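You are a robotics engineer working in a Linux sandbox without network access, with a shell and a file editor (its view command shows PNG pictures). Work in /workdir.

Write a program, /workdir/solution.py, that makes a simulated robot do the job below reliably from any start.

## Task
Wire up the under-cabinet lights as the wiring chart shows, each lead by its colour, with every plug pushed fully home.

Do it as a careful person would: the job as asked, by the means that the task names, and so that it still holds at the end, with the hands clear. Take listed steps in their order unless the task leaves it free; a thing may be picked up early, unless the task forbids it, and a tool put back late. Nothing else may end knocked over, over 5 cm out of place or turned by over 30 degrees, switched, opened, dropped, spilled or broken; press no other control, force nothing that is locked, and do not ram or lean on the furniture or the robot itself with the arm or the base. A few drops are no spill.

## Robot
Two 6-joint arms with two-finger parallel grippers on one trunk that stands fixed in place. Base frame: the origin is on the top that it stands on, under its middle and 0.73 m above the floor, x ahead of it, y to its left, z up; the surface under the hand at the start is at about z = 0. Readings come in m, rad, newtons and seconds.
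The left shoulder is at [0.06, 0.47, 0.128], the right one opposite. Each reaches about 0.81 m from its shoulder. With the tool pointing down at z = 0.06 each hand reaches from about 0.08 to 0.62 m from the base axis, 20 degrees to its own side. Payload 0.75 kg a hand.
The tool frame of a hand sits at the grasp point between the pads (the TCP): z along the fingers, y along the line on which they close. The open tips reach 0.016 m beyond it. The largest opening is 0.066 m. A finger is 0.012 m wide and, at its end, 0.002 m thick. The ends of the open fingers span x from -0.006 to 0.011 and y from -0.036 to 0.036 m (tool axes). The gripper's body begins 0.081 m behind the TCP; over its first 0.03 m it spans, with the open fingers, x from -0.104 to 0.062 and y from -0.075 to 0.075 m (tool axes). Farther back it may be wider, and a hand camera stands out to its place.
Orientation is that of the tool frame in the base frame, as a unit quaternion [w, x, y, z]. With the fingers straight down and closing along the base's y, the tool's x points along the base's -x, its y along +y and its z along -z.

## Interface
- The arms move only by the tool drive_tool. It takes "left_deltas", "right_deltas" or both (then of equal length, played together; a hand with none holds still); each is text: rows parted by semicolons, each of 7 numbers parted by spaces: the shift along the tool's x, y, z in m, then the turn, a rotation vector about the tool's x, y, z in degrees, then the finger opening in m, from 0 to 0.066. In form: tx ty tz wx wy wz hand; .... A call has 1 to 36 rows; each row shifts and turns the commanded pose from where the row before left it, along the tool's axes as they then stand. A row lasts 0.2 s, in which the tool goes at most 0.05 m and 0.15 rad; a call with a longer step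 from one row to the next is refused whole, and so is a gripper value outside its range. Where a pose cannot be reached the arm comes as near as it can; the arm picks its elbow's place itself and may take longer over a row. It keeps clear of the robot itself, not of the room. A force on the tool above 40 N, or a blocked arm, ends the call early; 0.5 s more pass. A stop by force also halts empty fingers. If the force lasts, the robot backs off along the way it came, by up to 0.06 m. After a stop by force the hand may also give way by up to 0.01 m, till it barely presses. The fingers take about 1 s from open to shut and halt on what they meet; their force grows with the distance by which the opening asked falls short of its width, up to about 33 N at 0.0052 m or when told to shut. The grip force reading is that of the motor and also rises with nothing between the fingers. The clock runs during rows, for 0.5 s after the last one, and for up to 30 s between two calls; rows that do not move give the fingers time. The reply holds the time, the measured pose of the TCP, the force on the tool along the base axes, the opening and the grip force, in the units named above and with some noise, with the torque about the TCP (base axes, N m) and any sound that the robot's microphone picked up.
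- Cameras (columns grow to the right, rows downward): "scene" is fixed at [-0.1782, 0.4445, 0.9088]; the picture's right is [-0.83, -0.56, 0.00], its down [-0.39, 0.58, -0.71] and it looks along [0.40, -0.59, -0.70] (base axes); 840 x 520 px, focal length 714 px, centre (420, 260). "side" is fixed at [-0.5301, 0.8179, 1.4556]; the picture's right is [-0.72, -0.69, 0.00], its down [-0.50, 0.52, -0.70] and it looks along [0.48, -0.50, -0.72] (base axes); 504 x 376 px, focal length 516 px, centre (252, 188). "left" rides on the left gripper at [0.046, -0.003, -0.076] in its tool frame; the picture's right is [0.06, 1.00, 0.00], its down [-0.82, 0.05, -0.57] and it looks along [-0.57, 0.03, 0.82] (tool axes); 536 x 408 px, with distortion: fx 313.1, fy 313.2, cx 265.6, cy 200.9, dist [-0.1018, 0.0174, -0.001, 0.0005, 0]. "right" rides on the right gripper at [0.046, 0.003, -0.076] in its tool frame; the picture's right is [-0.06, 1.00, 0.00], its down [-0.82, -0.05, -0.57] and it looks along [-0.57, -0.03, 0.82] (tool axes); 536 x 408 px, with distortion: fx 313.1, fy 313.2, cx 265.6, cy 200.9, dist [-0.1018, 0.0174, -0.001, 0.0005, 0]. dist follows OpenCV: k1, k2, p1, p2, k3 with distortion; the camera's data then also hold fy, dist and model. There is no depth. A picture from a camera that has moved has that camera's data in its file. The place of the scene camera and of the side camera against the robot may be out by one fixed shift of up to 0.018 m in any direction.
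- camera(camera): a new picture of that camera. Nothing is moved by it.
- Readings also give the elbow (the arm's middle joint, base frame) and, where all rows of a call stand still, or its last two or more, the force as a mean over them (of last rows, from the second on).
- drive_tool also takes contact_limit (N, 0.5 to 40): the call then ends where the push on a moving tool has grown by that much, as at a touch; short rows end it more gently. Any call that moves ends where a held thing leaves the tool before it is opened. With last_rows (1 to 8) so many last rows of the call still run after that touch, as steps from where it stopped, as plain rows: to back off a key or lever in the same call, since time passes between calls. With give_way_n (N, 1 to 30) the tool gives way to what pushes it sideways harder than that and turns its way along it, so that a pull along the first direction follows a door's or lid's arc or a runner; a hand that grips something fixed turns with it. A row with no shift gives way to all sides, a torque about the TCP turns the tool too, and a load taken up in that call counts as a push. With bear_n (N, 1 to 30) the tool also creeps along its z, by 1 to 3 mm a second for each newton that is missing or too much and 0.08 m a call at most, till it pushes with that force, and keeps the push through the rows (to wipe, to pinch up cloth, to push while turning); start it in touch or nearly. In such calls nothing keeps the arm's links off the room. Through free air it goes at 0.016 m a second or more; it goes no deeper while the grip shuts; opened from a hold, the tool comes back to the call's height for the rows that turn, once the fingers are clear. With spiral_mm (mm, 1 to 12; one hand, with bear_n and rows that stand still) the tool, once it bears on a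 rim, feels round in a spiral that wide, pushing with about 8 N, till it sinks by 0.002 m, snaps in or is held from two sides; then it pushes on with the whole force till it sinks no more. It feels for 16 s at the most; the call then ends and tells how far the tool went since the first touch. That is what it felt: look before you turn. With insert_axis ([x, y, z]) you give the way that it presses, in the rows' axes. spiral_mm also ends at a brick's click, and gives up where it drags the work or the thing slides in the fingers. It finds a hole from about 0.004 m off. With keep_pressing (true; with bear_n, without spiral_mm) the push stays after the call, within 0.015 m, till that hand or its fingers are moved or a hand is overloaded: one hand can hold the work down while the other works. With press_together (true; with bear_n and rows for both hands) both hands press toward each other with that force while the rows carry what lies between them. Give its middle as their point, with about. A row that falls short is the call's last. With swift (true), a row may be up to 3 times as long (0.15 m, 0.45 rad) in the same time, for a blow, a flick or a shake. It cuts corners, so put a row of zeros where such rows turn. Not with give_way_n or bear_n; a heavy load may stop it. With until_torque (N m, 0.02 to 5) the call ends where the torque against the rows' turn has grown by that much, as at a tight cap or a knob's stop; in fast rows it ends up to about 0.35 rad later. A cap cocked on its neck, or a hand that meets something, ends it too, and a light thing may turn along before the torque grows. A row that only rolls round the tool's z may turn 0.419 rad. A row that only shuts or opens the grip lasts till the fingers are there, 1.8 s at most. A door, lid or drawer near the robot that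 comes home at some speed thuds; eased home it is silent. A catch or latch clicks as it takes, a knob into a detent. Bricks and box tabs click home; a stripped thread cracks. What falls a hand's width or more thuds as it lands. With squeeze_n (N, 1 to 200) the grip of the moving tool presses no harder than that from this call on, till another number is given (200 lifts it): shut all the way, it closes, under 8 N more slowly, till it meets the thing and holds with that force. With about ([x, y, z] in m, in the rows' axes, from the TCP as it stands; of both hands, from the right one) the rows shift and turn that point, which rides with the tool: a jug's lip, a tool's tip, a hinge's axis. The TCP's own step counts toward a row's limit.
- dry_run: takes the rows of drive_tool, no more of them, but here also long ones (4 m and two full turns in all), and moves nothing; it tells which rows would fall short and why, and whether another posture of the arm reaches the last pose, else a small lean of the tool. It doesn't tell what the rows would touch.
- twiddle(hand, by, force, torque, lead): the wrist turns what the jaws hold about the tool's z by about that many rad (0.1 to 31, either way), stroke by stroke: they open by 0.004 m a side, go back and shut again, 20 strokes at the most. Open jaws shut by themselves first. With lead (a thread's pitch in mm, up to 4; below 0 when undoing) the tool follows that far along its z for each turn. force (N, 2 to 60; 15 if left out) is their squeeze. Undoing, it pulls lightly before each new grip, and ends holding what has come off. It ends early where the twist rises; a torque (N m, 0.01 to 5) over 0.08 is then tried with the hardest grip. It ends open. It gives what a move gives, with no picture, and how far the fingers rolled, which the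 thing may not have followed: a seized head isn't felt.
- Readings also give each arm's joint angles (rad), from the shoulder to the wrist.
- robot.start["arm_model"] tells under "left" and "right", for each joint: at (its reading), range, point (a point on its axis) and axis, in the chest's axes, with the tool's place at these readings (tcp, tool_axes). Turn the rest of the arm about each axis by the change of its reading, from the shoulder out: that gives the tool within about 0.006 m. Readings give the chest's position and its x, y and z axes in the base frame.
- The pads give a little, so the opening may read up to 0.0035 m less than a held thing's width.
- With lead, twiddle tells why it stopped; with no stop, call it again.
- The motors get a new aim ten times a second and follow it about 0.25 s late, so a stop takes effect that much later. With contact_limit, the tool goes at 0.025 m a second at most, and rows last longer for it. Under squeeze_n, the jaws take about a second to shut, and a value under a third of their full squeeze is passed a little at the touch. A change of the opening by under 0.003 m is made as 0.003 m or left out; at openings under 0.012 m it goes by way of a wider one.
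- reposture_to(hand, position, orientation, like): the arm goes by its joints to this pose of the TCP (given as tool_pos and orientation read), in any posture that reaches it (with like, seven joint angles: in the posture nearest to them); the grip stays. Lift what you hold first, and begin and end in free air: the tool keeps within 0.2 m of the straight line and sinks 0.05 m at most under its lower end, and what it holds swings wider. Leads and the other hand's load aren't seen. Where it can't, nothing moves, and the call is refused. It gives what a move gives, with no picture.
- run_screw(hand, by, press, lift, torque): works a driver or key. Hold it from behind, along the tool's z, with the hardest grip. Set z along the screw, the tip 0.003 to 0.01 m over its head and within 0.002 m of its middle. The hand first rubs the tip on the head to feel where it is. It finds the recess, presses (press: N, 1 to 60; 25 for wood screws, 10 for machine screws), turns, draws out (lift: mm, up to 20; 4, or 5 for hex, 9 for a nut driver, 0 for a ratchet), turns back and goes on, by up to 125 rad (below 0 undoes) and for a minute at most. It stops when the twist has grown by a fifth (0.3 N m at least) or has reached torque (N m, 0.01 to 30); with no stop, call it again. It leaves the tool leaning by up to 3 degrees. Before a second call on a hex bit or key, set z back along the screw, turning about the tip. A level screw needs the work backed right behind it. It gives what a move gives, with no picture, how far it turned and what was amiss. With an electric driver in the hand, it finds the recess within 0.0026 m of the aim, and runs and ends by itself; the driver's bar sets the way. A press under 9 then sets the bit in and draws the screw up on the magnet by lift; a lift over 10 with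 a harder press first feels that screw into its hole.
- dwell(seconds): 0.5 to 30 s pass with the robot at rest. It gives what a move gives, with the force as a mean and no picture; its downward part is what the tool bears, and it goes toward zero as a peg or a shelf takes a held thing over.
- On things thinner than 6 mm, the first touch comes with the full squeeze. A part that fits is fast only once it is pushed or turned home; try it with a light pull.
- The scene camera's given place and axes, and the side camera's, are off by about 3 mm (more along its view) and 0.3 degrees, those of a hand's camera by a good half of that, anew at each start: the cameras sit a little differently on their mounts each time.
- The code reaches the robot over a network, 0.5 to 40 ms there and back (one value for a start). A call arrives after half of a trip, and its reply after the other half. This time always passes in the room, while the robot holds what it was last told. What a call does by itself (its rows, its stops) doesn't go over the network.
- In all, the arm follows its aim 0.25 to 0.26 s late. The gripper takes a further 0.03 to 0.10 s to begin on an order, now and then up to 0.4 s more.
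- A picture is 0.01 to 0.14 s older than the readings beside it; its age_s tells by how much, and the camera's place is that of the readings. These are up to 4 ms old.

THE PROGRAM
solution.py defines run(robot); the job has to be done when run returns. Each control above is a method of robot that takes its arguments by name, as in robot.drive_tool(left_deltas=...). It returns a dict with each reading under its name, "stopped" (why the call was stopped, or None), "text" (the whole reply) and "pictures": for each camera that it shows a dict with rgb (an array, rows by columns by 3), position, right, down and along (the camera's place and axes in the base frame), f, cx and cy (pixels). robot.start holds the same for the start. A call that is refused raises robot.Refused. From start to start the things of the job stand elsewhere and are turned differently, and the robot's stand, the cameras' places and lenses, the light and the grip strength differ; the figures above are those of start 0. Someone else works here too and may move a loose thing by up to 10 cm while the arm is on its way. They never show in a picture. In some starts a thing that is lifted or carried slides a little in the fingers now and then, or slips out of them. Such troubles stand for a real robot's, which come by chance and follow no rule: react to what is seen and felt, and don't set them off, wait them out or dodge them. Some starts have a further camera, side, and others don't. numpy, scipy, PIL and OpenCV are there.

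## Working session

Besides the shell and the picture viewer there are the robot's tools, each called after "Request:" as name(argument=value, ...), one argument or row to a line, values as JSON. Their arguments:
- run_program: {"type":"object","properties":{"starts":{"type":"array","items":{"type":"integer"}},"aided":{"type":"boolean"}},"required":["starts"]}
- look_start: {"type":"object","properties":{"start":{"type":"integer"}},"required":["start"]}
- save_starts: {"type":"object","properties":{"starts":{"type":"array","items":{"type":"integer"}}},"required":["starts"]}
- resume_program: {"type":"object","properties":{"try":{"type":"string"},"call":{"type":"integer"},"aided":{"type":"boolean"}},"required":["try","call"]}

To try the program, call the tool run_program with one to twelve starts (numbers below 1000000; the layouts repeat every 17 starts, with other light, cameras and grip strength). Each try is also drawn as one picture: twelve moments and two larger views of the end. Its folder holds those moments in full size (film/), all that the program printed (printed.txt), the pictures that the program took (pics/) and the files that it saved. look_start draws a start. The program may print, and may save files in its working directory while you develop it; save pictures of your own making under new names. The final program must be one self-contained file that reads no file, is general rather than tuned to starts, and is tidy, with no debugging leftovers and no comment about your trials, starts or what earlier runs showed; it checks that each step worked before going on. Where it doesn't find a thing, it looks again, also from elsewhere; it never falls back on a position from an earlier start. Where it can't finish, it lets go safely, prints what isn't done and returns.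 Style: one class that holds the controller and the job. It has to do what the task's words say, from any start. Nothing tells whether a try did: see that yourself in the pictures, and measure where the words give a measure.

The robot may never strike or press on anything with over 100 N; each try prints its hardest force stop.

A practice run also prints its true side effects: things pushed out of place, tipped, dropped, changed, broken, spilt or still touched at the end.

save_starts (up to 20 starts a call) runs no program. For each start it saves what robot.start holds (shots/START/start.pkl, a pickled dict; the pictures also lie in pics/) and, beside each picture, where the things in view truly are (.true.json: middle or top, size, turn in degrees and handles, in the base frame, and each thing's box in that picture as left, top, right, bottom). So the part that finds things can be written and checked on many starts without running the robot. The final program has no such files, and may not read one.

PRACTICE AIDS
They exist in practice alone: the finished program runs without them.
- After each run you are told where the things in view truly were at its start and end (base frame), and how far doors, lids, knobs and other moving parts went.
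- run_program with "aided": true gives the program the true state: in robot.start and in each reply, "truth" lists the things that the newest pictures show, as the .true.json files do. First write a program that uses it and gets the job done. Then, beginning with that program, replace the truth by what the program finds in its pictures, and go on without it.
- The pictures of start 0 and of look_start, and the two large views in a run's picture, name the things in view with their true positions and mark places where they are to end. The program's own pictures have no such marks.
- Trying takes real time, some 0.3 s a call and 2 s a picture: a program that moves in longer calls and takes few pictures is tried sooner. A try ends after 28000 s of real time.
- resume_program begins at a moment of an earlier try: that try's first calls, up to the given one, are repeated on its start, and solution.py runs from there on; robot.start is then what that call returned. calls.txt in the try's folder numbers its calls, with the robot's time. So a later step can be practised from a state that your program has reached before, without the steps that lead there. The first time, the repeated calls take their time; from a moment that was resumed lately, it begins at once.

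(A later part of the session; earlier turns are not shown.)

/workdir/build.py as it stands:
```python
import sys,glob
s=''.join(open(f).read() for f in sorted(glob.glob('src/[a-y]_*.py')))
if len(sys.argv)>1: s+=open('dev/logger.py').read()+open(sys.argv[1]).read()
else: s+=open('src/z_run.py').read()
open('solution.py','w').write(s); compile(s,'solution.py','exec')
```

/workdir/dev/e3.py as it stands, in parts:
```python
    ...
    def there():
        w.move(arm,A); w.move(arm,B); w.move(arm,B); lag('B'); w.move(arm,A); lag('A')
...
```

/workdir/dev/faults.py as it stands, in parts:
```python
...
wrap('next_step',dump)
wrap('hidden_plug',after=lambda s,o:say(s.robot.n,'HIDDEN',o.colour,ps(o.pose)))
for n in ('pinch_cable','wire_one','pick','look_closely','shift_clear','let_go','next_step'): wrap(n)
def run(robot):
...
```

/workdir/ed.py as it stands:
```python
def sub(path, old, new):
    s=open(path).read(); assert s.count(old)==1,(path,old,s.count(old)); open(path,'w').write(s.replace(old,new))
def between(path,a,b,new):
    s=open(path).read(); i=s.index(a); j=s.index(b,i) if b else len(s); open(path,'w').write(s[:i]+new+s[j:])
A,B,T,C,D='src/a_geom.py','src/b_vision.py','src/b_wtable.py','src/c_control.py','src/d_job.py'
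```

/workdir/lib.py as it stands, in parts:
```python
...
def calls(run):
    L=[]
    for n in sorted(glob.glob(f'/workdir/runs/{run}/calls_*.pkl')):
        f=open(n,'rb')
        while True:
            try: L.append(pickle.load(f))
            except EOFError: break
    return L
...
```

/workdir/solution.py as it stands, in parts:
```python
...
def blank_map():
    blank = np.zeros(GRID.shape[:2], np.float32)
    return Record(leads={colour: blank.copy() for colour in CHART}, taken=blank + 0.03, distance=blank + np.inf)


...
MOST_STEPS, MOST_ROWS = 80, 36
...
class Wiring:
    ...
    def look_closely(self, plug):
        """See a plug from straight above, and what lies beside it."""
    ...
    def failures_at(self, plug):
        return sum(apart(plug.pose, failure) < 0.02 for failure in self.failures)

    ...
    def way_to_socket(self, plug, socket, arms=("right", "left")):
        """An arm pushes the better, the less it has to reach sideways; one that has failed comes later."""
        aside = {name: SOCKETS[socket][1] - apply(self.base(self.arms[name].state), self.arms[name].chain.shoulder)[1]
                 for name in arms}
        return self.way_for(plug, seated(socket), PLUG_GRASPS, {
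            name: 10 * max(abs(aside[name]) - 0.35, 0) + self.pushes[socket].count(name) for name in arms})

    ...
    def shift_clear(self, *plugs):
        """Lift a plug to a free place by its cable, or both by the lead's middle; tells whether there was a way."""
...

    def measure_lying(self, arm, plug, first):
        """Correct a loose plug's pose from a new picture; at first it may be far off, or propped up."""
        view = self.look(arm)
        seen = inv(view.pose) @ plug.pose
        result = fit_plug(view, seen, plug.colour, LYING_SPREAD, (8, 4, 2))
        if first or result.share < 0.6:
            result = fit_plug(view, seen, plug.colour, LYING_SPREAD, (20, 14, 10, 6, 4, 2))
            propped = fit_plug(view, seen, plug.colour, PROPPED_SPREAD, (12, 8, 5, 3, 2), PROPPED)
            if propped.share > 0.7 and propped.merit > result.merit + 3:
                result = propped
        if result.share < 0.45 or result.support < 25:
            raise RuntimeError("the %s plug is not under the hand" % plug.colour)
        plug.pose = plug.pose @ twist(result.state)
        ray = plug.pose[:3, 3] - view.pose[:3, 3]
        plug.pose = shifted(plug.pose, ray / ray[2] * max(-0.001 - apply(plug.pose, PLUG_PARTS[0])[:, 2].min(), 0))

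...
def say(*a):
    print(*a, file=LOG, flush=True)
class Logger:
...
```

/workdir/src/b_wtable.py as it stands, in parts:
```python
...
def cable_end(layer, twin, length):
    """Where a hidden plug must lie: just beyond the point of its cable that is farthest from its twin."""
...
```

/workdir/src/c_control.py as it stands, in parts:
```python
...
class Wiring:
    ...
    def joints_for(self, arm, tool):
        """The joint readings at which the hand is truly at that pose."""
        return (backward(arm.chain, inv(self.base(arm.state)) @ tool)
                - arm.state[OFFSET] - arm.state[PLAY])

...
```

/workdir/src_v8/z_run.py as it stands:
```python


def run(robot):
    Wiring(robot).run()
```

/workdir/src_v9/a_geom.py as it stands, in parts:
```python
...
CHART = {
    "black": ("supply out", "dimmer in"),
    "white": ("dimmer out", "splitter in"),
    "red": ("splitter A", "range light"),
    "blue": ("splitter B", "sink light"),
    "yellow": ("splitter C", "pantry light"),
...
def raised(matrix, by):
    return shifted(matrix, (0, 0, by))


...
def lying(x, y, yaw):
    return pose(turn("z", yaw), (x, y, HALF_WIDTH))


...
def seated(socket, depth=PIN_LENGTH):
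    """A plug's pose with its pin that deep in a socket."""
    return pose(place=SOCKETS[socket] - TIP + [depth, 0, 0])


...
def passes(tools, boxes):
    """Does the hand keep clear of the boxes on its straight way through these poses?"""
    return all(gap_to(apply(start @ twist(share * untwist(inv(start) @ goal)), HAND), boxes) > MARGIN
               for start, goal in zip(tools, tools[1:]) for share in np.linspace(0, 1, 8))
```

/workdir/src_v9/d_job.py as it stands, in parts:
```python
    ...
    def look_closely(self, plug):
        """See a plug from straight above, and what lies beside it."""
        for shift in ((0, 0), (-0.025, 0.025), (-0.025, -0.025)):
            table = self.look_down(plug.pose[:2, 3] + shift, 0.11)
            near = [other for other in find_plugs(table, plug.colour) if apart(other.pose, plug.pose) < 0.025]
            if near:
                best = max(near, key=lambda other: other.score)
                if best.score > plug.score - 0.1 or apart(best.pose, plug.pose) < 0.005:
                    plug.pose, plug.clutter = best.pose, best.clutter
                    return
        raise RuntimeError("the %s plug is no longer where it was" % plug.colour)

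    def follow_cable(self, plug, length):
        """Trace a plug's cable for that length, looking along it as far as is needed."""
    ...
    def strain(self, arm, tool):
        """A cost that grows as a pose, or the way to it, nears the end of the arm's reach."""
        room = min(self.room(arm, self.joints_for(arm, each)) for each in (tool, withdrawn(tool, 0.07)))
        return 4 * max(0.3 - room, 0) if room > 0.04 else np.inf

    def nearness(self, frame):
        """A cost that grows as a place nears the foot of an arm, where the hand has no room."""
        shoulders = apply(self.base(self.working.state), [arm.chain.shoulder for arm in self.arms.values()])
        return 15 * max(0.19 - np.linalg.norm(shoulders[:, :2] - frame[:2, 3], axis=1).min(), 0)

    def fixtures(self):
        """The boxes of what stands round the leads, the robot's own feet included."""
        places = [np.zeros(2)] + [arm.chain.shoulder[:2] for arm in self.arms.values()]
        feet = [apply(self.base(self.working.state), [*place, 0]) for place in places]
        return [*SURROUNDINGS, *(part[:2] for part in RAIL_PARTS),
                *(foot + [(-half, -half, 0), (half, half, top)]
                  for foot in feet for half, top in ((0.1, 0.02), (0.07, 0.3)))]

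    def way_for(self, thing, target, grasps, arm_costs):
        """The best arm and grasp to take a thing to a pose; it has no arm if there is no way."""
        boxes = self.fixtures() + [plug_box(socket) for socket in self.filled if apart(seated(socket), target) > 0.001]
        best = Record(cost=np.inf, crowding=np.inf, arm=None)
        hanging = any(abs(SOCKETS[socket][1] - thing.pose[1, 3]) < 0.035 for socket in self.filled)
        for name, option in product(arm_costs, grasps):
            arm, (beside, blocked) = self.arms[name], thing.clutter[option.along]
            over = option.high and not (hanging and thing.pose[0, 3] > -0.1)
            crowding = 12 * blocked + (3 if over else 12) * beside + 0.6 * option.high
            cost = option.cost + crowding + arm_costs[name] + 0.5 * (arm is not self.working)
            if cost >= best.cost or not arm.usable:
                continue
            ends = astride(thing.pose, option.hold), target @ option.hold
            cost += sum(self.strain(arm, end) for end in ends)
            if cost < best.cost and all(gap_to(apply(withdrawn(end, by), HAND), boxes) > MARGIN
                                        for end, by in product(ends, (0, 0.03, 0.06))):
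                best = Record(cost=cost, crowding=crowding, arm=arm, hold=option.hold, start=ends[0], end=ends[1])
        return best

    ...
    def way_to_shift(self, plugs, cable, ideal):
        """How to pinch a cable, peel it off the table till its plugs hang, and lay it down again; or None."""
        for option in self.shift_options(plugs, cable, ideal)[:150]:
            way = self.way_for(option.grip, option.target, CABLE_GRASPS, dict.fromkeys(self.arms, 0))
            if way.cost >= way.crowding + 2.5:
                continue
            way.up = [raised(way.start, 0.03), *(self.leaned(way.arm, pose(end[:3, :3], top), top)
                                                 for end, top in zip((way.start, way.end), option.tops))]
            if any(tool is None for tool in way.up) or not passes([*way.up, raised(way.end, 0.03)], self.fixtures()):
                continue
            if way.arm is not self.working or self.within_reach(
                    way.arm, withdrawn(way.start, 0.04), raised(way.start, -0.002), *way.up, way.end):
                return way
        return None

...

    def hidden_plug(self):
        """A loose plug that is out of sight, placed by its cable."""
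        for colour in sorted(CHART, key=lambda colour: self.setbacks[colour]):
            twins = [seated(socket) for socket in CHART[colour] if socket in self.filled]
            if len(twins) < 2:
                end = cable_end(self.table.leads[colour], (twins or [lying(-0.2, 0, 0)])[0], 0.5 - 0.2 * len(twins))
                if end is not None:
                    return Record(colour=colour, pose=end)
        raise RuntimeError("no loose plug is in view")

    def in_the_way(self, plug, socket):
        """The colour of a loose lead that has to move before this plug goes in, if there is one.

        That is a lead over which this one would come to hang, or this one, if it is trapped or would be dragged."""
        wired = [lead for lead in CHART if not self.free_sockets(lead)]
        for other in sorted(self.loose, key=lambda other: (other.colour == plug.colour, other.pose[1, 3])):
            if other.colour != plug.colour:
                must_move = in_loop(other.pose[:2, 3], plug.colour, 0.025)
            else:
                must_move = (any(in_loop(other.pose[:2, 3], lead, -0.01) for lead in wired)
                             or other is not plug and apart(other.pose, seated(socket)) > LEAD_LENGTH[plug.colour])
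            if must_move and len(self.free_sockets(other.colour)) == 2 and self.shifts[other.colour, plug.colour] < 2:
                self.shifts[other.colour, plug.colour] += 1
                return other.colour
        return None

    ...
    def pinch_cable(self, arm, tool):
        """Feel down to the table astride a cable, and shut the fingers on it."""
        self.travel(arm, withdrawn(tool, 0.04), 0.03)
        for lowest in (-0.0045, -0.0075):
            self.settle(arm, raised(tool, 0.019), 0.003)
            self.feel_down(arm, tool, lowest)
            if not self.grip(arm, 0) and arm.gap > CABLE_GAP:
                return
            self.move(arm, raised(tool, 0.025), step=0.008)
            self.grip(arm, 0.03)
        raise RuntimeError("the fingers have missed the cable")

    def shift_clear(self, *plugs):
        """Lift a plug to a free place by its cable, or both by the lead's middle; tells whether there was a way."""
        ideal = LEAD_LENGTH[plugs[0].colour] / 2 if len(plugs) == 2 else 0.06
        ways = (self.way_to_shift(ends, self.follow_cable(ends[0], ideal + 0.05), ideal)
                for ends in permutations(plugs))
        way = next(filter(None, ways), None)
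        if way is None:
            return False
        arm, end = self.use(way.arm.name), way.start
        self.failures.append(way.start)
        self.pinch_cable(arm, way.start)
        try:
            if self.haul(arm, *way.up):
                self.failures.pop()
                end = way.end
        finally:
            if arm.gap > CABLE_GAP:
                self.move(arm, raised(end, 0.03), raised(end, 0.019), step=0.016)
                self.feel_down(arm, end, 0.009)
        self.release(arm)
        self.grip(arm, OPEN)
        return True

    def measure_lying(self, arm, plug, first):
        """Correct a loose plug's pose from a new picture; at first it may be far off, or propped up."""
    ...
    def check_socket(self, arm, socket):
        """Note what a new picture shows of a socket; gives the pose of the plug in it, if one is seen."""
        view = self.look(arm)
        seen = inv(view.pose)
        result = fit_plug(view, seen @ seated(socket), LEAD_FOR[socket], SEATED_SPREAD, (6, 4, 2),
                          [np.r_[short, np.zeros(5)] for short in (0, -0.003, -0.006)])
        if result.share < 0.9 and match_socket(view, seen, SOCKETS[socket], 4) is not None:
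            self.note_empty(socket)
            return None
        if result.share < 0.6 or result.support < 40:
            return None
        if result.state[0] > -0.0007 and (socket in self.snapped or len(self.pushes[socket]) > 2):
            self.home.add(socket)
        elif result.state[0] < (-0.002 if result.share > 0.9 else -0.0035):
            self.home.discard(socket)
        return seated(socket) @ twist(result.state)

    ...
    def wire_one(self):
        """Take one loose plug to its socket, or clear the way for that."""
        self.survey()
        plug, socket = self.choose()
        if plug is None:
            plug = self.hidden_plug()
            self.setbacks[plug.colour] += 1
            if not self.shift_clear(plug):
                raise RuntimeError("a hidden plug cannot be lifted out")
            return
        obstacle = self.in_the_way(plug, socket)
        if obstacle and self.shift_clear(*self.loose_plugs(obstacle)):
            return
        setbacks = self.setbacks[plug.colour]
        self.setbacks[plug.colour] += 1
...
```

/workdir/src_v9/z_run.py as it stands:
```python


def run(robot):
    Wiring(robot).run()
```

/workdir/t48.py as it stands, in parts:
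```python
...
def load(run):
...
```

```bash
cd /workdir && ls dev; cat dev/logger.py | head -40; for f in dev/res*.py; do echo "== $f"; tail -25 $f; done; ls runs/023_start345 | grep state | tr '\n' ' '; grep -nE "CHOOSE|PLAN|DRAW|TROUBLE|FAULT|SNAG|HIDDEN|END|DEPTH sink" runs/023_start345/log.txt | cut -c1-150 | sed -n 76,104p
```

```text
e1.py
e2.py
e3.py
e4.py
faults.py
faults_tail.py
full.py
logger.py
short.py


import pickle, time
np.set_printoptions(precision=4, suppress=True, linewidth=170)
LOG = open('log.txt', 'w')
def say(*a):
    print(*a, file=LOG, flush=True)
class Logger:
    def __init__(s, robot):
        s.r = robot; s.start = robot.start; s.Refused = robot.Refused; s.f = open('calls_000.pkl', 'wb'); s.n = 0; s.truth = robot.start.get('truth')
        pickle.dump(('start', {}, robot.start), s.f)
    def __getattr__(s, name):
        def call(**k):
            o = getattr(s.r, name)(**k); s.n += 1
            if s.n%80==0: s.f = open('calls_%03d.pkl'%(s.n//80), 'wb')
            pickle.dump((name, k, o), s.f); s.f.flush()
            if o.get('truth'): s.truth = o['truth']
            extra = [l for l in o['text'].split('\n') if not l.startswith(('left_', 'right_', 'chest', 'clock', 'left joints allow', 'right joints allow', 'stops so far'))]
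            if name not in ('camera','dry_run') and (extra or o['stopped']): say('   call', s.n, name, {a: b for a, b in k.items() if 'deltas' not in a}, o['stopped'], extra)
            return o
        return call
== dev/res*.py
state_1005.pkl state_104.pkl state_1063.pkl state_1108.pkl state_1154.pkl state_1207.pkl state_1221.pkl state_1285.pkl state_1322.pkl state_1391.pkl state_1429.pkl state_1467.pkl state_1505.pkl state_1543.pkl state_1581.pkl state_1619.pkl state_1657.pkl state_1695.pkl state_1733.pkl state_1771.pkl state_1809.pkl state_1847.pkl state_1883.pkl state_1921.pkl state_1959.pkl state_1995.pkl state_203.pkl state_2033.pkl state_2071.pkl state_2109.pkl state_2147.pkl state_2185.pkl state_2223.pkl state_2261.pkl state_2299.pkl state_2337.pkl state_2375.pkl state_2413.pkl state_2451.pkl state_2489.pkl state_2527.pkl state_2563.pkl state_2601.pkl state_263.pkl state_2639.pkl state_2677.pkl state_2715.pkl state_2753.pkl state_2791.pkl state_2829.pkl state_2867.pkl state_2905.pkl state_2943.pkl state_2981.pkl state_3017.pkl state_3055.pkl state_3093.pkl state_3131.pkl state_3169.pkl state_3207.pkl state_3245.pkl state_325.pkl state_3283.pkl state_3321.pkl state_3359.pkl state_405.pkl state_46.pkl state_483.pkl state_505.pkl state_571.pkl state_624.pkl state_671.pkl state_7.pkl state_730.pkl state_786.pkl state_827.pkl state_848.pkl state_893.pkl state_903.pkl state_952.pkl 1207:1160 PLAN white (-99,325,15) right tilt 25 [-4.0 0.0 13.1] cost 0.3 crowd 0.0 0/0 0/1 0/0 0/1 0/0
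1211:1162 PLAN white (-99,324,14) right tilt 30 [-5.3 0.0 13.1] cost 0.4 crowd 0.0 0/0 0/1 0/0 0/1 0/0
1220:1171 FAULT loosen [-118.5 315.9 67.0]
1262:1211 CHOOSE white (-123,276,66) dimmer out
1265:1213 PLAN white (-124,275,66) right tilt 25 [0.3 0.0 16.6] cost 2.0 crowd 1.3 27/5 28/9 25/3 31/13 18/1
1269:1215 PLAN white (-122,275,62) right tilt 25 [0.3 0.0 16.6] cost 2.0 crowd 1.3 27/5 28/9 25/3 31/13 18/1
1276:1221 TROUBLE in pick the fingers have missed the white plug
1289:1234 CHOOSE white (-137,251,84) dimmer out
1292:1236 PLAN white (-137,252,84) right tilt 25 [-5.7 0.0 16.6] cost 1.9 crowd 1.3 19/1 15/4 26/0 15/7 33/0
1296:1238 PLAN white (-136,249,85) right tilt 25 [-5.7 0.0 16.6] cost 1.9 crowd 1.3 19/1 15/4 26/0 15/7 33/0
1351:1287 CHOOSE blue (-46,-90,81) splitter B
1354:1289 PLAN blue (-52,-90,63) right tilt 30 [-11.3 0.0 13.1] cost 3.4 crowd 2.9 24/0 24/0 22/0 24/0 16/0
1357:1292 DRAW blue (-52,-90,63) cable 111 ideal 60 [-79.8 -137.6 16.0] -> [-237.3 20.0 16.0] right tilt 0 [3.7 0.0 10.0] cost 0.0 crowd 0.0
1384:1322 TROUBLE in pinch_cable the fingers have missed the cable
1418:1354 CHOOSE blue (-27,-106,63) splitter B
1421:1356 PLAN blue (-35,-104,15) right tilt 20 [-8.8 0.0 12.9] cost 2.0 crowd 1.3 8/0 9/0 6/0 11/0 5/0
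1424:1359 DRAW blue (-35,-104,15) cable 111 ideal 60 [-82.3 -129.3 16.0] -> [-237.3 20.0 16.0] right tilt 0 [3.7 0.0 10.0] cost 0.8 crowd 0.8
1453:1391 TROUBLE in pinch_cable the fingers have missed the cable
1487:1423 CHOOSE blue (-86,-181,54) splitter B
1494:1429 TROUBLE in look_closely the blue plug is no longer where it was
1528:1461 CHOOSE blue (-85,-181,51) splitter B
1535:1467 TROUBLE in look_closely the blue plug is no longer where it was
1569:1499 CHOOSE blue (-85,-182,51) splitter B
1576:1505 TROUBLE in look_closely the blue plug is no longer where it was
1610:1537 CHOOSE blue (-85,-182,51) splitter B
1617:1543 TROUBLE in look_closely the blue plug is no longer where it was
1651:1575 CHOOSE blue (-84,-181,51) splitter B
1658:1581 TROUBLE in look_closely the blue plug is no longer where it was
1692:1613 CHOOSE blue (-85,-182,51) splitter Btail: cannot open 'dev/res*.py' for reading: No such file or directory
```

```bash
cd /workdir && python3 - <<'E'
from ed import *
# no way that winds the wrist past its stop
sub(D,'''        return 4 * max(0.3 - room, 0) if room > 0.04 else np.inf
''','''        return 4 * max(0.3 - room, 0) if room > 0.04 else np.inf

    def unwinds(self, arm, tools):
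        """Would the wrist have to roll the long way round between these poses, and so twist a hanging lead?"""
        return np.abs(np.diff([self.joints_for(arm, tool)[5] for tool in tools])).max() > np.pi
''')
sub(D,'''            cost += sum(self.strain(arm, end) for end in ends)
''','''            cost += sum(self.strain(arm, end) for end in ends) + 2 * self.unwinds(arm, ends)
''')
sub(D,'''            if any(tool is None for tool in way.up) or not passes([*way.up, raised(way.end, 0.03)], self.fixtures()):
                continue
''','''            path = [*way.up, raised(way.end, 0.03)]
            if any(tool is None for tool in path) or self.unwinds(way.arm, path) or not passes(path, self.fixtures()):
                continue
''')
# a cable that arches over the table
sub(D,'''        """Feel down to the table astride a cable, and shut the fingers on it."""''','''        """Shut the fingers on a cable: down at the table, or else higher up, where it may arch."""''')
sub(D,"for lowest in (-0.0045, -0.0075):","for lowest in (-0.0045, -0.0075, 0.012):")
# a plug that cannot be made out
sub(D,'''        """See a plug from straight above, and what lies beside it."""''','''        """See a plug from straight above, and what lies beside it; tells whether it is there."""''')
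sub(D,'''                    return
        raise RuntimeError("the %s plug is no longer where it was" % plug.colour)
''','''                    return True
        return False
''')
between(D,"    def hidden_plug(self):","    def in_the_way",'''    def hidden_plug(self, colours):
        """A loose plug of one of these leads that cannot be made out, placed by its cable."""
        for colour in sorted(colours, key=lambda colour: self.setbacks[colour]):
            twins = [seated(socket) for socket in CHART[colour] if socket in self.filled]
            if len(twins) < 2:
                end = cable_end(self.table.leads[colour], (twins or [lying(-0.2, 0, 0)])[0], 0.5 - 0.2 * len(twins))
                if end is not None:
                    return Record(colour=colour, pose=end)
        raise RuntimeError("no loose plug is in view")

''')
sub(D,'''        if plug is None:
            plug = self.hidden_plug()
''','''        if plug is None or self.unseen[plug.colour] > 1:
            plug = self.hidden_plug([plug.colour] if plug else CHART)
''')
E
grep -n "def wire_one" -A42 src/d_job.py
```

```text
488:    def wire_one(self):
489-        """Take one loose plug to its socket, or clear the way for that."""
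490-        self.survey()
491-        plug, socket = self.choose()
492-        if plug is None or self.unseen[plug.colour] > 1:
493-            plug = self.hidden_plug([plug.colour] if plug else CHART)
494-            self.setbacks[plug.colour] += 1
495-            if not self.shift_clear(plug):
496-                raise RuntimeError("a hidden plug cannot be lifted out")
497-            return
498-        obstacle = self.in_the_way(plug, socket)
499-        if obstacle and self.shift_clear(*self.loose_plugs(obstacle)):
500-            return
501-        setbacks = self.setbacks[plug.colour]
502-        self.setbacks[plug.colour] += 1
503-        self.failures.append(plug.pose)
504-        self.look_closely(plug)
505-        way = self.way_to_socket(plug, socket)
506-        shift_first = setbacks % 2 == 0 if way.crowding > CROWDED else setbacks % 3 == 2
507-        if shift_first or way.arm is None:
508-            plugs = self.loose_plugs(plug.colour)
509-            if len(plugs) == 2 and self.shift_clear(*plugs) or self.shift_clear(plug):
510-                return
511-        if way.arm is None:
512-            raise RuntimeError("the %s plug cannot be reached" % plug.colour)
513-        arm = self.use(way.arm.name)
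514-        self.pick(arm, plug, socket, way)
515-        if not self.carry(arm, seated(socket)):
516-            raise RuntimeError("the %s lead has caught on something" % plug.colour)
517-        self.plug_in(arm, socket)
518-        self.failures.pop()
519-        self.setbacks[plug.colour] = 0
520-        self.loose = [other for other in self.loose if other is not plug]
521-        self.pushes[socket].append(arm.name)
522-        self.release(arm)
523-        self.check_socket(arm, socket)
524-
525-    def inspect(self):
526-        """Look at every plug in the rail once more."""
527-        self.tugged = False
528-        for socket in [socket for socket in SOCKETS if socket in self.filled]:
529-            plug = Record(pose=seated(socket), clutter=NO_CLUTTER)
530-            way = self.way_for(plug, plug.pose, PLUG_GRASPS, {name: 5 * (name != "right") for name in self.arms})
```

```bash
cd /workdir && python3 - <<'E'
from ed import *
between(D,"        if plug is None or self.unseen","        obstacle = self.in_the_way",'''        if plug is None:
            self.lift_out(CHART)
            return
''')
sub(D,'''        self.look_closely(plug)
        way = self.way_to_socket(plug, socket)
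''','''        if not self.look_closely(plug):
            if self.failures_at(plug) < 2:
                raise RuntimeError("the %s plug is no longer where it was" % plug.colour)
            self.lift_out([plug.colour])
            return
        way = self.way_to_socket(plug, socket)
''')
sub(D,'''    def measure_lying(self, arm, plug, first):''','''    def lift_out(self, colours):
        """Bring a loose plug that cannot be made out into the open."""
        plug = self.hidden_plug(colours)
        self.setbacks[plug.colour] += 1
        if not self.shift_clear(plug):
            raise RuntimeError("a hidden plug cannot be lifted out")

    def measure_lying(self, arm, plug, first):''')
E
cat > dev/resume_tail.py <<'E'

def run(robot):
    r=Logger(robot); t=time.process_time()
    w=Wiring.__new__(Wiring); vars(w).update(pickle.load(open(open('/workdir/dev/resume.txt').read().strip(),'rb')))
    w.robot,w.now,w.table=r,robot.start,blank_map(); w.find_rail=lambda:True
    global MOST_STEPS; MOST_STEPS=25
    try: w.run()
    except Exception: say(traceback.format_exc()); print(traceback.format_exc()[-200:])
    r.camera(camera='scene')
    say('END',len(w.home),len(w.filled),'calls',r.n,'clock',w.now['clock'],'cpu %.0f'%(time.process_time()-t))
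E
cat dev/full.py dev/resume_tail.py > dev/resume.py; echo /workdir/runs/023_start345/state_848.pkl > dev/resume.txt; python3 build.py; awk 'length>120{print FILENAME": "FNR": "length}' solution.py; python3 build.py dev/resume.py; grep -nE "^ *(846|847|848|849|1285|1429)\b" runs/023_start345/calls.txt | cut -c1-140; awk '$1>=844 && $1<=850' runs/023_start345/log.txt | cut -c1-140
```

```text
846:846 1199.9 s drive_tool
847:847 1201.0 s drive_tool
848:848 1202.3 s drive_tool
849:849 1203.3 s drive_tool
1285:1285 1785.4 s camera
1429:1429 1996.0 s camera
844   move r to [-102.5 -73.3 56.1] err [-0.7 0.1 1.6] F [ 1.1  0.7 -6.2] gap 0.0106 sag [4.5 -13.9 -9.0 0.1 4.0 12.0]
845   look r 1 sh 0.71 sup 47 sur 0.4 held [-0.3 -0.0 0.2] [0.2 -1.0 0.0] sh 0.78 sup 106
846 FAULT drop [-103.5 -72.9 65.6]
848   haul [-102.5 -72.4 67.7] lag [5.3 -21.7 -11.3 0.4 4.7 11.0] F [ 3.2  2.1 -3. ] gap 0.0000
848 TROUBLE in haul the lead has slipped out of the fingers
```

```bash
cd /workdir && echo /workdir/runs/023_start345/state_1429.pkl > dev/resume.txt
```

```text
(no output)
```

Request:
resume_program(
  try="023_start345",
  call=1429,
  aided=true,
)

```text
start 345: the program ran to its end; ended at 1998 s after 2 calls; force stops 0; side effects: none; picture: runs/024_start345/film.png
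truly, at the start (base frame, m): black lead middle [0.274, -0.059, 0.003]; black plug middle [0.349, -0.088, 0.006], turned -130.0 degrees; black plug middle [0.316, -0.128, 0.006], turned -130.0 degrees; white lead middle [0.303, 0.092, 0.003]; white plug middle [0.381, 0.115, 0.006], turned -92.0 degrees; white plug middle [0.379, 0.063, 0.006], turned -92.0 degrees; red lead middle [0.278, -0.453, 0.002]; red plug middle [0.386, -0.42, 0.006], turned -86.0 degrees; red plug middle [0.389, -0.472, 0.006], turned -86.0 degrees; blue lead middle [0.269, -0.163, 0.002]; blue plug middle [0.379, -0.186, 0.006], turned -115.0 degrees; blue plug middle [0.357, -0.233, 0.006], turned -115.0 degrees; yellow lead middle [0.301, -0.321, 0.002]; yellow plug middle [0.406, -0.279, 0.006], turned -81.0 degrees; yellow plug middle [0.413, -0.33, 0.006], turned -81.0 degrees; hot water header middle [0.409, 0.527, 0.026], turned -90.0 degrees
truly, at the end (base frame, m): black lead middle [0.366, 0.008, 0.015]; black plug middle [0.441, 0.045, 0.026], turned -90.0 degrees; black plug middle [0.441, -0.03, 0.026], turned -90.0 degrees; white lead middle [0.366, -0.102, 0.016]; white plug middle [0.441, -0.07, 0.026], turned -90.0 degrees; white plug middle [0.441, -0.132, 0.026], turned -90.0 degrees; red lead middle [0.352, -0.295, 0.011]; red plug middle [0.441, -0.172, 0.026], turned -89.0 degrees; red plug middle [0.441, -0.417, 0.026], turned -91.0 degrees; blue lead middle [0.354, -0.381, 0.032]; blue plug middle [0.439, -0.326, 0.027], turned -89.0 degrees; blue plug middle [0.418, -0.336, 0.017], turned -98.0 degrees; yellow lead middle [0.356, -0.381, 0.015]; yellow plug middle [0.441, -0.509, 0.026], turned 89.0 degrees; yellow plug middle [0.441, -0.252, 0.026], turned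 90.0 degrees; blue handled valve middle [0.314, 0.3, 0.03], turned -102.0 degrees
Not done: the blue lead is not plugged into 'splitter B'.
.robot.n,'wb'))
    ~~~~~~~~~~~^^^^^^^^^^^^^^^^^^^^^^^^^^^^^^^^^^^^^^^^^^^^^^^^^^^^^^^^^^^^^^^^^^^^^^^^^^^^^^^^^^^^^^^^^^^^^^^^^^^^^^^^^
AttributeError: Can't get local object 'run.<locals>.<lambda>'
```

```bash
cd /workdir && sed -i 's/; w.find_rail=lambda:True/; Wiring.find_rail=lambda s:True/' dev/resume_tail.py && cat dev/full.py dev/resume_tail.py > dev/resume.py && python3 build.py dev/resume.py && tail -9 solution.py; grep -E "DEPTH sink|PUSHED sink|PRESS" runs/023_start345/log.txt | head; grep -E "  push " runs/023_start345/log.txt | awk '$1>=760 && $1<=790' | cut -c1-160
```

```text
def run(robot):
    r=Logger(robot); t=time.process_time()
    w=Wiring.__new__(Wiring); vars(w).update(pickle.load(open(open('/workdir/dev/resume.txt').read().strip(),'rb')))
    w.robot,w.now,w.table=r,robot.start,blank_map(); Wiring.find_rail=lambda s:True
    global MOST_STEPS; MOST_STEPS=25
    try: w.run()
    except Exception: say(traceback.format_exc()); print(traceback.format_exc()[-200:])
    r.camera(camera='scene')
    say('END',len(w.home),len(w.filled),'calls',r.n,'clock',w.now['clock'],'cpu %.0f'%(time.process_time()-t))
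783 PUSHED sink light True
786 DEPTH sink light 10.6 sh 1.00 sup 146 home
776   push  tip [6.5 0.5 -0.3] ang [-0.1 -0.0 0.3] cmd [6.8 -1.0 8.6] F [-4.3 -0.9 -4.8] gap 0.0106
778   push  tip [9.9 0.1 0.4] ang [-0.1 -0.7 0.3] cmd [9.4 -2.7 10.0] F [-6.  -1.1 -6. ] gap 0.0106
780   push  tip [12.5 -0.1 0.5] ang [0.0 -1.7 0.5] cmd [12.4 -4.2 12.3] F [-8.   0.7 -5.2] gap 0.0106
782   push  tip [13.3 -0.4 0.7] ang [0.0 -2.1 -0.0] cmd [14.2 -5.9 14.1] F [-11.3   0.5  -5.5] gap 0.0106
783   push  tip [13.3 -0.3 0.5] ang [-0.1 -1.9 -0.1] cmd [3.2 2.8 4.8] F [-2.4  0.5  1.8] gap 0.0106
```

Request:
resume_program(
  try="023_start345",
  call=1429,
  aided=true,
)

```text
start 345: the program ran to its end; ended at 2121 s after 78 calls; force stops 0; side effects: none; picture: runs/025_start345/film.png
truly, at the start (base frame, m): black lead middle [0.274, -0.059, 0.003]; black plug middle [0.349, -0.088, 0.006], turned -130.0 degrees; black plug middle [0.316, -0.128, 0.006], turned -130.0 degrees; white lead middle [0.303, 0.092, 0.003]; white plug middle [0.381, 0.115, 0.006], turned -92.0 degrees; white plug middle [0.379, 0.063, 0.006], turned -92.0 degrees; red lead middle [0.278, -0.453, 0.002]; red plug middle [0.386, -0.42, 0.006], turned -86.0 degrees; red plug middle [0.389, -0.472, 0.006], turned -86.0 degrees; blue lead middle [0.269, -0.163, 0.002]; blue plug middle [0.379, -0.186, 0.006], turned -115.0 degrees; blue plug middle [0.357, -0.233, 0.006], turned -115.0 degrees; yellow lead middle [0.301, -0.321, 0.002]; yellow plug middle [0.406, -0.279, 0.006], turned -81.0 degrees; yellow plug middle [0.413, -0.33, 0.006], turned -81.0 degrees; hot water header middle [0.409, 0.527, 0.026], turned -90.0 degrees
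truly, at the end (base frame, m): black lead middle [0.366, 0.008, 0.015]; black plug middle [0.441, 0.045, 0.026], turned -90.0 degrees; black plug middle [0.441, -0.03, 0.026], turned -90.0 degrees; white lead middle [0.366, -0.102, 0.016]; white plug middle [0.441, -0.07, 0.026], turned -90.0 degrees; white plug middle [0.441, -0.132, 0.026], turned -90.0 degrees; red lead middle [0.352, -0.295, 0.011]; red plug middle [0.441, -0.172, 0.026], turned -89.0 degrees; red plug middle [0.441, -0.417, 0.026], turned -91.0 degrees; blue lead middle [0.354, -0.381, 0.032]; blue plug middle [0.439, -0.326, 0.027], turned -89.0 degrees; blue plug middle [0.418, -0.336, 0.017], turned -98.0 degrees; yellow lead middle [0.356, -0.381, 0.015]; yellow plug middle [0.441, -0.509, 0.026], turned 89.0 degrees; yellow plug middle [0.441, -0.252, 0.026], turned 90.0 degrees; blue handled valve middle [0.314, 0.3, 0.03], turned -102.0 degrees
Trouble: the blue plug is no longer where it was
Not done: the blue lead is not plugged into 'splitter B'.
g = self.hidden_plug(colours)
  File "solution.py", line 1790, in g
    if after: after(s,o,*a,**k)
              ~~~~~^^^^^^^^^^^^
TypeError: <lambda>() takes 2 positional arguments but 3 were given
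```

```bash
cd /workdir && sed -i "s/wrap('hidden_plug',after=lambda s,o:/wrap('hidden_plug',after=lambda s,o,*a:/; s/'look_closely','shift_clear'/'look_closely','lift_out','shift_clear'/" dev/full.py && cat dev/full.py dev/resume_tail.py > dev/resume.py && cat dev/full.py dev/faults_tail.py > dev/faults.py && python3 build.py dev/resume.py && grep -c "lambda s,o,\*a:say(s.robot.n,'HIDDEN'" solution.py
```

```text
1
```

Request:
resume_program(
  try="023_start345",
  call=1429,
  aided=true,
)

```text
start 345: the program ran to its end; ended at 3161 s after 857 calls; force stops 1, the hardest at 49 N; side effects: none; picture: runs/026_start345/film.png
truly, at the start (base frame, m): black lead middle [0.274, -0.059, 0.003]; black plug middle [0.349, -0.088, 0.006], turned -130.0 degrees; black plug middle [0.316, -0.128, 0.006], turned -130.0 degrees; white lead middle [0.303, 0.092, 0.003]; white plug middle [0.381, 0.115, 0.006], turned -92.0 degrees; white plug middle [0.379, 0.063, 0.006], turned -92.0 degrees; red lead middle [0.278, -0.453, 0.002]; red plug middle [0.386, -0.42, 0.006], turned -86.0 degrees; red plug middle [0.389, -0.472, 0.006], turned -86.0 degrees; blue lead middle [0.269, -0.163, 0.002]; blue plug middle [0.379, -0.186, 0.006], turned -115.0 degrees; blue plug middle [0.357, -0.233, 0.006], turned -115.0 degrees; yellow lead middle [0.301, -0.321, 0.002]; yellow plug middle [0.406, -0.279, 0.006], turned -81.0 degrees; yellow plug middle [0.413, -0.33, 0.006], turned -81.0 degrees; hot water header middle [0.409, 0.527, 0.026], turned -90.0 degrees
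truly, at the end (base frame, m): black lead middle [0.366, 0.008, 0.015]; black plug middle [0.441, 0.045, 0.026], turned -90.0 degrees; black plug middle [0.441, -0.03, 0.026], turned -90.0 degrees; white lead middle [0.366, -0.102, 0.016]; white plug middle [0.441, -0.07, 0.026], turned -90.0 degrees; white plug middle [0.441, -0.132, 0.026], turned -90.0 degrees; red lead middle [0.354, -0.289, 0.014]; red plug middle [0.441, -0.172, 0.026], turned -89.0 degrees; red plug middle [0.44, -0.416, 0.026], turned -93.0 degrees; blue lead middle [0.347, -0.256, 0.021]; blue plug middle [0.439, -0.325, 0.026], turned -91.0 degrees; blue plug middle [0.441, -0.212, 0.026], turned -90.0 degrees; yellow lead middle [0.356, -0.381, 0.017]; yellow plug middle [0.441, -0.509, 0.026], turned 89.0 degrees; yellow plug middle [0.441, -0.252, 0.026], turned 91.0 degrees; blue handled valve middle [0.314, 0.3, 0.03], turned -102.0 degrees
Trouble: the fingers have missed the cable
Trouble: the blue plug is not under the hand
Trouble: the blue plug is not under the hand
Trouble: the fingers have missed the cable
Trouble: the blue plug cannot be reached
Trouble: the blue plug is not under the hand
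Trouble: the fingers have missed the cable
```

```bash
cd /workdir && grep -E "DEPTH|PRESS|SNAG|TROUBLE|END" runs/026_start345/log.txt | cut -c1-150 | tail -42; python3 - <<'E'
from lib import *
L=calls('026_start345')
t=[c[2]['truth'] for c in L if c[2].get('truth')][-1]
for x in t:
    if 'plug' in str(x.get('name')): print(x)
L=calls('023_start345')
last=None
for i,c in enumerate(L[:1500]):
    for x in c[2].get('truth') or []:
        if x['name']=='blue plug' and abs(x['middle'][1]+0.325)<0.004 and x['middle'][0]>0.43:
            v=tuple(np.round(x['middle'],4))
            if v!=last and i>770: print(i,v); last=v
E
```

```text
194 DEPTH sink light 6.8 sh 1.00 sup 146 SHORT
196 DEPTH sink light 6.7 sh 1.00 sup 146 SHORT
220 DEPTH sink light 10.2 sh 1.00 sup 148 home
223 DEPTH supply out 10.4 sh 0.81 sup 99 home
226 DEPTH dimmer in 10.3 sh 0.89 sup 96 home
229 DEPTH dimmer out 10.2 sh 1.00 sup 148 home
232 DEPTH splitter in 10.0 sh 1.00 sup 149 home
235 DEPTH splitter A 10.2 sh 1.00 sup 150 home
238 DEPTH splitter C 10.0 sh 1.00 sup 150 home
241 DEPTH sink light 10.0 sh 1.00 sup 146 home
244 DEPTH range light 10.1 sh 1.00 sup 150 home
247 DEPTH pantry light 10.0 sh 1.00 sup 150 home
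322 TROUBLE in pinch_cable the fingers have missed the cable
358 TROUBLE in measure_lying the blue plug is not under the hand
394 TROUBLE in measure_lying the blue plug is not under the hand
470 TROUBLE in pinch_cable the fingers have missed the cable
506 DRAW blue (-65,-108,-156) cable 111 ideal 60 TROUBLE impossible
506 TROUBLE in wire_one the blue plug cannot be reached
542 TROUBLE in measure_lying the blue plug is not under the hand
612 SNAG
623 DEPTH supply out 10.2 sh 0.84 sup 108 home
625 DEPTH dimmer in 10.4 sh 0.81 sup 91 home
627 DEPTH dimmer out 10.1 sh 1.00 sup 147 home
629 DEPTH splitter in 9.8 sh 1.00 sup 149 home
631 DEPTH splitter A 10.2 sh 1.00 sup 150 home
633 DEPTH splitter C 10.1 sh 1.00 sup 150 home
635 DEPTH sink light 8.9 sh 0.99 sup 148 home
637 DEPTH range light 9.5 sh 1.00 sup 150 home
639 DEPTH pantry light 10.1 sh 1.00 sup 150 home
773 TROUBLE in pinch_cable the fingers have missed the cable
835 DEPTH splitter B 10.1 sh 1.00 sup 150 home
837 DEPTH supply out 10.5 sh 0.81 sup 103 home
839 DEPTH dimmer in 10.3 sh 0.68 sup 78 home
841 DEPTH dimmer out 9.9 sh 1.00 sup 149 home
843 DEPTH splitter in 10.1 sh 1.00 sup 150 home
845 DEPTH splitter A 10.2 sh 1.00 sup 148 home
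847 DEPTH splitter B 10.1 sh 1.00 sup 150 home
849 DEPTH splitter C 10.1 sh 1.00 sup 150 home
851 DEPTH sink light 8.1 sh 1.00 sup 150 home
853 DEPTH range light 9.5 sh 1.00 sup 150 home
855 DEPTH pantry light 10.1 sh 1.00 sup 150 home
END 10 10 calls 857 clock 3160.6 cpu 172
{'name': 'black plug', 'centre': [0.441, 0.045, 0.026], 'size': [0.012, 0.012, 0.046], 'yaw': -90.0, 'tilt': 90, 'foot_top_z': [0.02, 0.032]}
{'name': 'black plug', 'centre': [0.441, -0.03, 0.026], 'size': [0.012, 0.012, 0.046], 'yaw': -90.0, 'tilt': 91, 'foot_top_z': [0.019, 0.032]}
{'name': 'white plug', 'centre': [0.441, -0.07, 0.026], 'size': [0.012, 0.012, 0.046], 'yaw': -90.0, 'tilt': 90, 'foot_top_z': [0.02, 0.032]}
{'name': 'white plug', 'centre': [0.441, -0.132, 0.026], 'size': [0.012, 0.012, 0.046], 'yaw': -90.0, 'tilt': 90, 'foot_top_z': [0.02, 0.032]}
{'name': 'red plug', 'centre': [0.441, -0.172, 0.026], 'size': [0.012, 0.012, 0.046], 'yaw': -89.0, 'tilt': 90, 'foot_top_z': [0.02, 0.032]}
{'name': 'red plug', 'centre': [0.44, -0.416, 0.026], 'size': [0.012, 0.012, 0.046], 'yaw': -93.0, 'tilt': 91, 'foot_top_z': [0.019, 0.032]}
{'name': 'blue plug', 'centre': [0.439, -0.325, 0.026], 'size': [0.012, 0.012, 0.046], 'yaw': -91.0, 'tilt': 91, 'foot_top_z': [0.019, 0.032]}
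{'name': 'blue plug', 'centre': [0.441, -0.212, 0.026], 'size': [0.012, 0.012, 0.046], 'yaw': -90.0, 'tilt': 91, 'foot_top_z': [0.019, 0.032]}
{'name': 'yellow plug', 'centre': [0.441, -0.509, 0.026], 'size': [0.012, 0.012, 0.046], 'yaw': 89.0, 'tilt': 90, 'foot_top_z': [0.02, 0.032]}
{'name': 'yellow plug', 'centre': [0.441, -0.252, 0.026], 'size': [0.012, 0.012, 0.046], 'yaw': 91.0, 'tilt': 90, 'foot_top_z': [0.02, 0.032]}Traceback (most recent call last):
  File "<stdin>", line 10, in <module>
KeyError: 'middle'
```

```bash
cd /workdir && python3 - <<'E'
import glob,re,numpy as np,collections
rows=[]
for f in sorted(glob.glob('runs/*/log.txt')):
    n=int(f.split('/')[1][:3])
    if n<14: continue
    for l in open(f):
        m=re.match(r'(\d+) DEPTH (.*) (-?[\d.]+) sh ([\d.]+) sup (\d+) (\w+)',l)
        if m: rows.append((f.split('/')[1],int(m[1]),m[2],float(m[3]),float(m[4]),int(m[5]),m[6]))
print(len(rows))
for name,sel in (('black',lambda r:r[2] in('supply out','dimmer in')),('other',lambda r:r[2] not in('supply out','dimmer in'))):
    for lo,hi in ((0,.6),(.6,.75),(.75,.9),(.9,1.01)):
        d=np.array([r[3] for r in rows if sel(r) and lo<=r[4]<hi and r[6]=='home'])
        if len(d): print(name,lo,hi,len(d),np.percentile(d,[0,1,5,50,95,100]).round(1))
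for r in rows:
    if r[6]=='home' and r[3]<9.5: print(r)
print(collections.Counter(r[6] for r in rows))
print([r[3] for r in rows if r[6]=='SHORT'])
E
```

```text
1462
black 0 0.6 15 [ 9.7  9.7  9.9 10.3 11.  11. ]
black 0.6 0.75 108 [ 9.2  9.3  9.8 10.3 10.7 11.3]
black 0.75 0.9 115 [ 8.1  9.4 10.  10.4 10.8 13.4]
black 0.9 1.01 3 [10.2 10.2 10.2 10.3 10.7 10.7]
other 0.75 0.9 12 [ 7.7  7.8  8.4  9.9 10.4 10.4]
other 0.9 1.01 1086 [ 8.1  9.2  9.6 10.1 10.4 11. ]
('015_start142', 726, 'splitter A', 9.3, 1.0, 150, 'home')
('015_start152', 547, 'splitter A', 9.4, 0.87, 128, 'home')
('015_start152', 651, 'splitter A', 9.2, 0.88, 130, 'home')
('015_start152', 653, 'splitter B', 8.9, 0.84, 125, 'home')
('015_start152', 980, 'supply out', 8.1, 0.77, 90, 'home')
('015_start152', 1042, 'supply out', 9.3, 0.68, 78, 'home')
('015_start152', 1052, 'splitter A', 9.2, 1.0, 150, 'home')
('015_start152', 1054, 'splitter B', 9.0, 1.0, 150, 'home')
('015_start168', 958, 'supply out', 9.4, 0.84, 105, 'home')
('015_start185', 1208, 'dimmer out', 9.3, 1.0, 147, 'home')
('015_start185', 1264, 'dimmer out', 8.8, 1.0, 148, 'home')
('015_start185', 1266, 'splitter in', 9.4, 1.0, 148, 'home')
('015_start185', 1881, 'dimmer out', 7.7, 0.88, 131, 'home')
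('015_start185', 1884, 'splitter in', 8.8, 1.0, 148, 'home')
('015_start185', 2007, 'splitter in', 8.9, 1.0, 147, 'home')
('015_start185', 2201, 'splitter in', 8.4, 1.0, 150, 'home')
('017_start169', 810, 'dimmer out', 9.3, 1.0, 147, 'home')
('018_start172', 569, 'splitter in', 9.4, 1.0, 147, 'home')
('018_start173', 703, 'dimmer out', 9.4, 1.0, 147, 'home')
('018_start173', 705, 'splitter in', 9.4, 1.0, 147, 'home')
('018_start174', 661, 'splitter in', 9.3, 0.99, 146, 'home')
('018_start178', 635, 'splitter in', 9.3, 1.0, 150, 'home')
('020_start1013', 666, 'splitter in', 9.2, 1.0, 149, 'home')
('021_start307', 659, 'splitter in', 9.3, 1.0, 145, 'home')
('021_start317', 533, 'supply out', 9.4, 0.64, 72, 'home')
('021_start317', 797, 'dimmer out', 9.3, 1.0, 145, 'home')
('021_start317', 799, 'supply out', 9.2, 0.71, 85, 'home')
('021_start317', 803, 'dimmer out', 8.8, 0.97, 142, 'home')
('021_start317', 805, 'splitter in', 9.3, 0.99, 144, 'home')
('022_start330', 1194, 'dimmer out', 9.4, 1.0, 149, 'home')
('022_start333', 1151, 'pantry light', 9.1, 0.96, 144, 'home')
('023_start350', 795, 'splitter in', 9.4, 1.0, 146, 'home')
('023_start351', 804, 'dimmer out', 9.3, 1.0, 148, 'home')
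('023_start355', 1137, 'dimmer out', 9.4, 0.97, 144, 'home')
('023_start355', 1143, 'dimmer out', 9.4, 1.0, 149, 'home')
('026_start345', 99, 'sink light', 8.2, 1.0, 147, 'home')
('026_start345', 635, 'sink light', 8.9, 0.99, 148, 'home')
('026_start345', 851, 'sink light', 8.1, 1.0, 150, 'home')
Counter({'home': 1339, 'SHORT': 123})
[7.7, 7.6, 7.6, 7.6, 7.5, 7.3, 7.3, 7.3, 8.0, 7.9, 8.0, 7.9, 8.0, 8.8, 7.8, 7.7, 7.3, 7.8, 7.7, 7.5, 7.6, 7.7, 12.9, 10.3, 8.6, 8.8, 12.5, 8.9, 8.7, 6.4, 4.3, 4.0, 8.4, 4.7, 4.2, 10.1, 8.9, 8.8, 12.2, 9.0, 8.9, 7.5, 4.0, 4.0, 8.4, 12.8, 5.0, 9.8, 9.5, 8.8, 12.0, 9.0, 8.8, 6.8, 4.4, 5.1, 8.8, 4.8, 4.5, 9.3, 8.3, 9.2, 13.1, 9.4, 8.6, 7.3, 4.1, 3.9, 8.7, 4.4, 4.3, 9.8, 8.9, 8.8, 12.1, 9.3, 9.0, 7.6, 4.2, 4.3, 8.0, 4.7, 4.1, 10.0, 7.7, 9.4, 12.9, 9.1, 9.1, 6.5, 4.8, 4.1, 8.6, 4.7, 4.5, 9.7, 9.1, 8.9, 12.6, 9.0, 8.9, 5.7, 3.7, 4.2, 9.4, 4.4, 4.0, 9.8, 7.8, 8.6, 12.4, 8.7, 8.8, 7.7, 3.8, 4.7, 8.2, 4.9, 4.0, 7.2, 7.1, 6.8, 6.7]
```

```bash
cd /workdir && python3 - <<'E'
from ed import *
sub(D,"(-0.002 if result.share > 0.9 else -0.0035)","(-0.001 if result.share > 0.9 else -0.0015)")
E
ls runs/026_start345 | grep state | tr '\n' ' '; head -2 runs/026_start345/calls.txt; tail -2 runs/026_start345/calls.txt; echo /workdir/runs/026_start345/state_835.pkl > dev/resume.txt; python3 build.py dev/resume.py
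```

```text
state_0.pkl state_172.pkl state_220.pkl state_322.pkl state_358.pkl state_394.pkl state_470.pkl state_506.pkl state_542.pkl state_621.pkl state_726.pkl state_773.pkl state_835.pkl state_85.pkl 1 2.1 s drive_tool
2 6.1 s drive_tool
2285 3160.6 s drive_tool
2286 3160.6 s camera
```

Request:
resume_program(
  try="026_start345",
  call=2264,
  aided=true,
)

```text
start 345: the program ran to its end; ended at 3256 s after 115 calls; force stops 2, the hardest at 53 N; side effects: none; picture: runs/027_start345/film.png
truly, at the start (base frame, m): black lead middle [0.274, -0.059, 0.003]; black plug middle [0.349, -0.088, 0.006], turned -130.0 degrees; black plug middle [0.316, -0.128, 0.006], turned -130.0 degrees; white lead middle [0.303, 0.092, 0.003]; white plug middle [0.381, 0.115, 0.006], turned -92.0 degrees; white plug middle [0.379, 0.063, 0.006], turned -92.0 degrees; red lead middle [0.278, -0.453, 0.002]; red plug middle [0.386, -0.42, 0.006], turned -86.0 degrees; red plug middle [0.389, -0.472, 0.006], turned -86.0 degrees; blue lead middle [0.269, -0.163, 0.002]; blue plug middle [0.379, -0.186, 0.006], turned -115.0 degrees; blue plug middle [0.357, -0.233, 0.006], turned -115.0 degrees; yellow lead middle [0.301, -0.321, 0.002]; yellow plug middle [0.406, -0.279, 0.006], turned -81.0 degrees; yellow plug middle [0.413, -0.33, 0.006], turned -81.0 degrees; hot water header middle [0.409, 0.527, 0.026], turned -90.0 degrees
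truly, at the end (base frame, m): black lead middle [0.366, 0.008, 0.015]; black plug middle [0.441, 0.045, 0.026], turned -90.0 degrees; black plug middle [0.441, -0.03, 0.026], turned -90.0 degrees; white lead middle [0.366, -0.102, 0.016]; white plug middle [0.441, -0.07, 0.026], turned -90.0 degrees; white plug middle [0.441, -0.132, 0.026], turned -90.0 degrees; red lead middle [0.354, -0.289, 0.014]; red plug middle [0.441, -0.172, 0.026], turned -89.0 degrees; red plug middle [0.44, -0.416, 0.026], turned -93.0 degrees; blue lead middle [0.348, -0.257, 0.02]; blue plug middle [0.441, -0.325, 0.026], turned -90.0 degrees; blue plug middle [0.441, -0.212, 0.026], turned -90.0 degrees; yellow lead middle [0.356, -0.381, 0.017]; yellow plug middle [0.441, -0.509, 0.026], turned 89.0 degrees; yellow plug middle [0.441, -0.252, 0.026], turned 91.0 degrees; blue handled valve middle [0.314, 0.3, 0.03], turned -102.0 degrees
```

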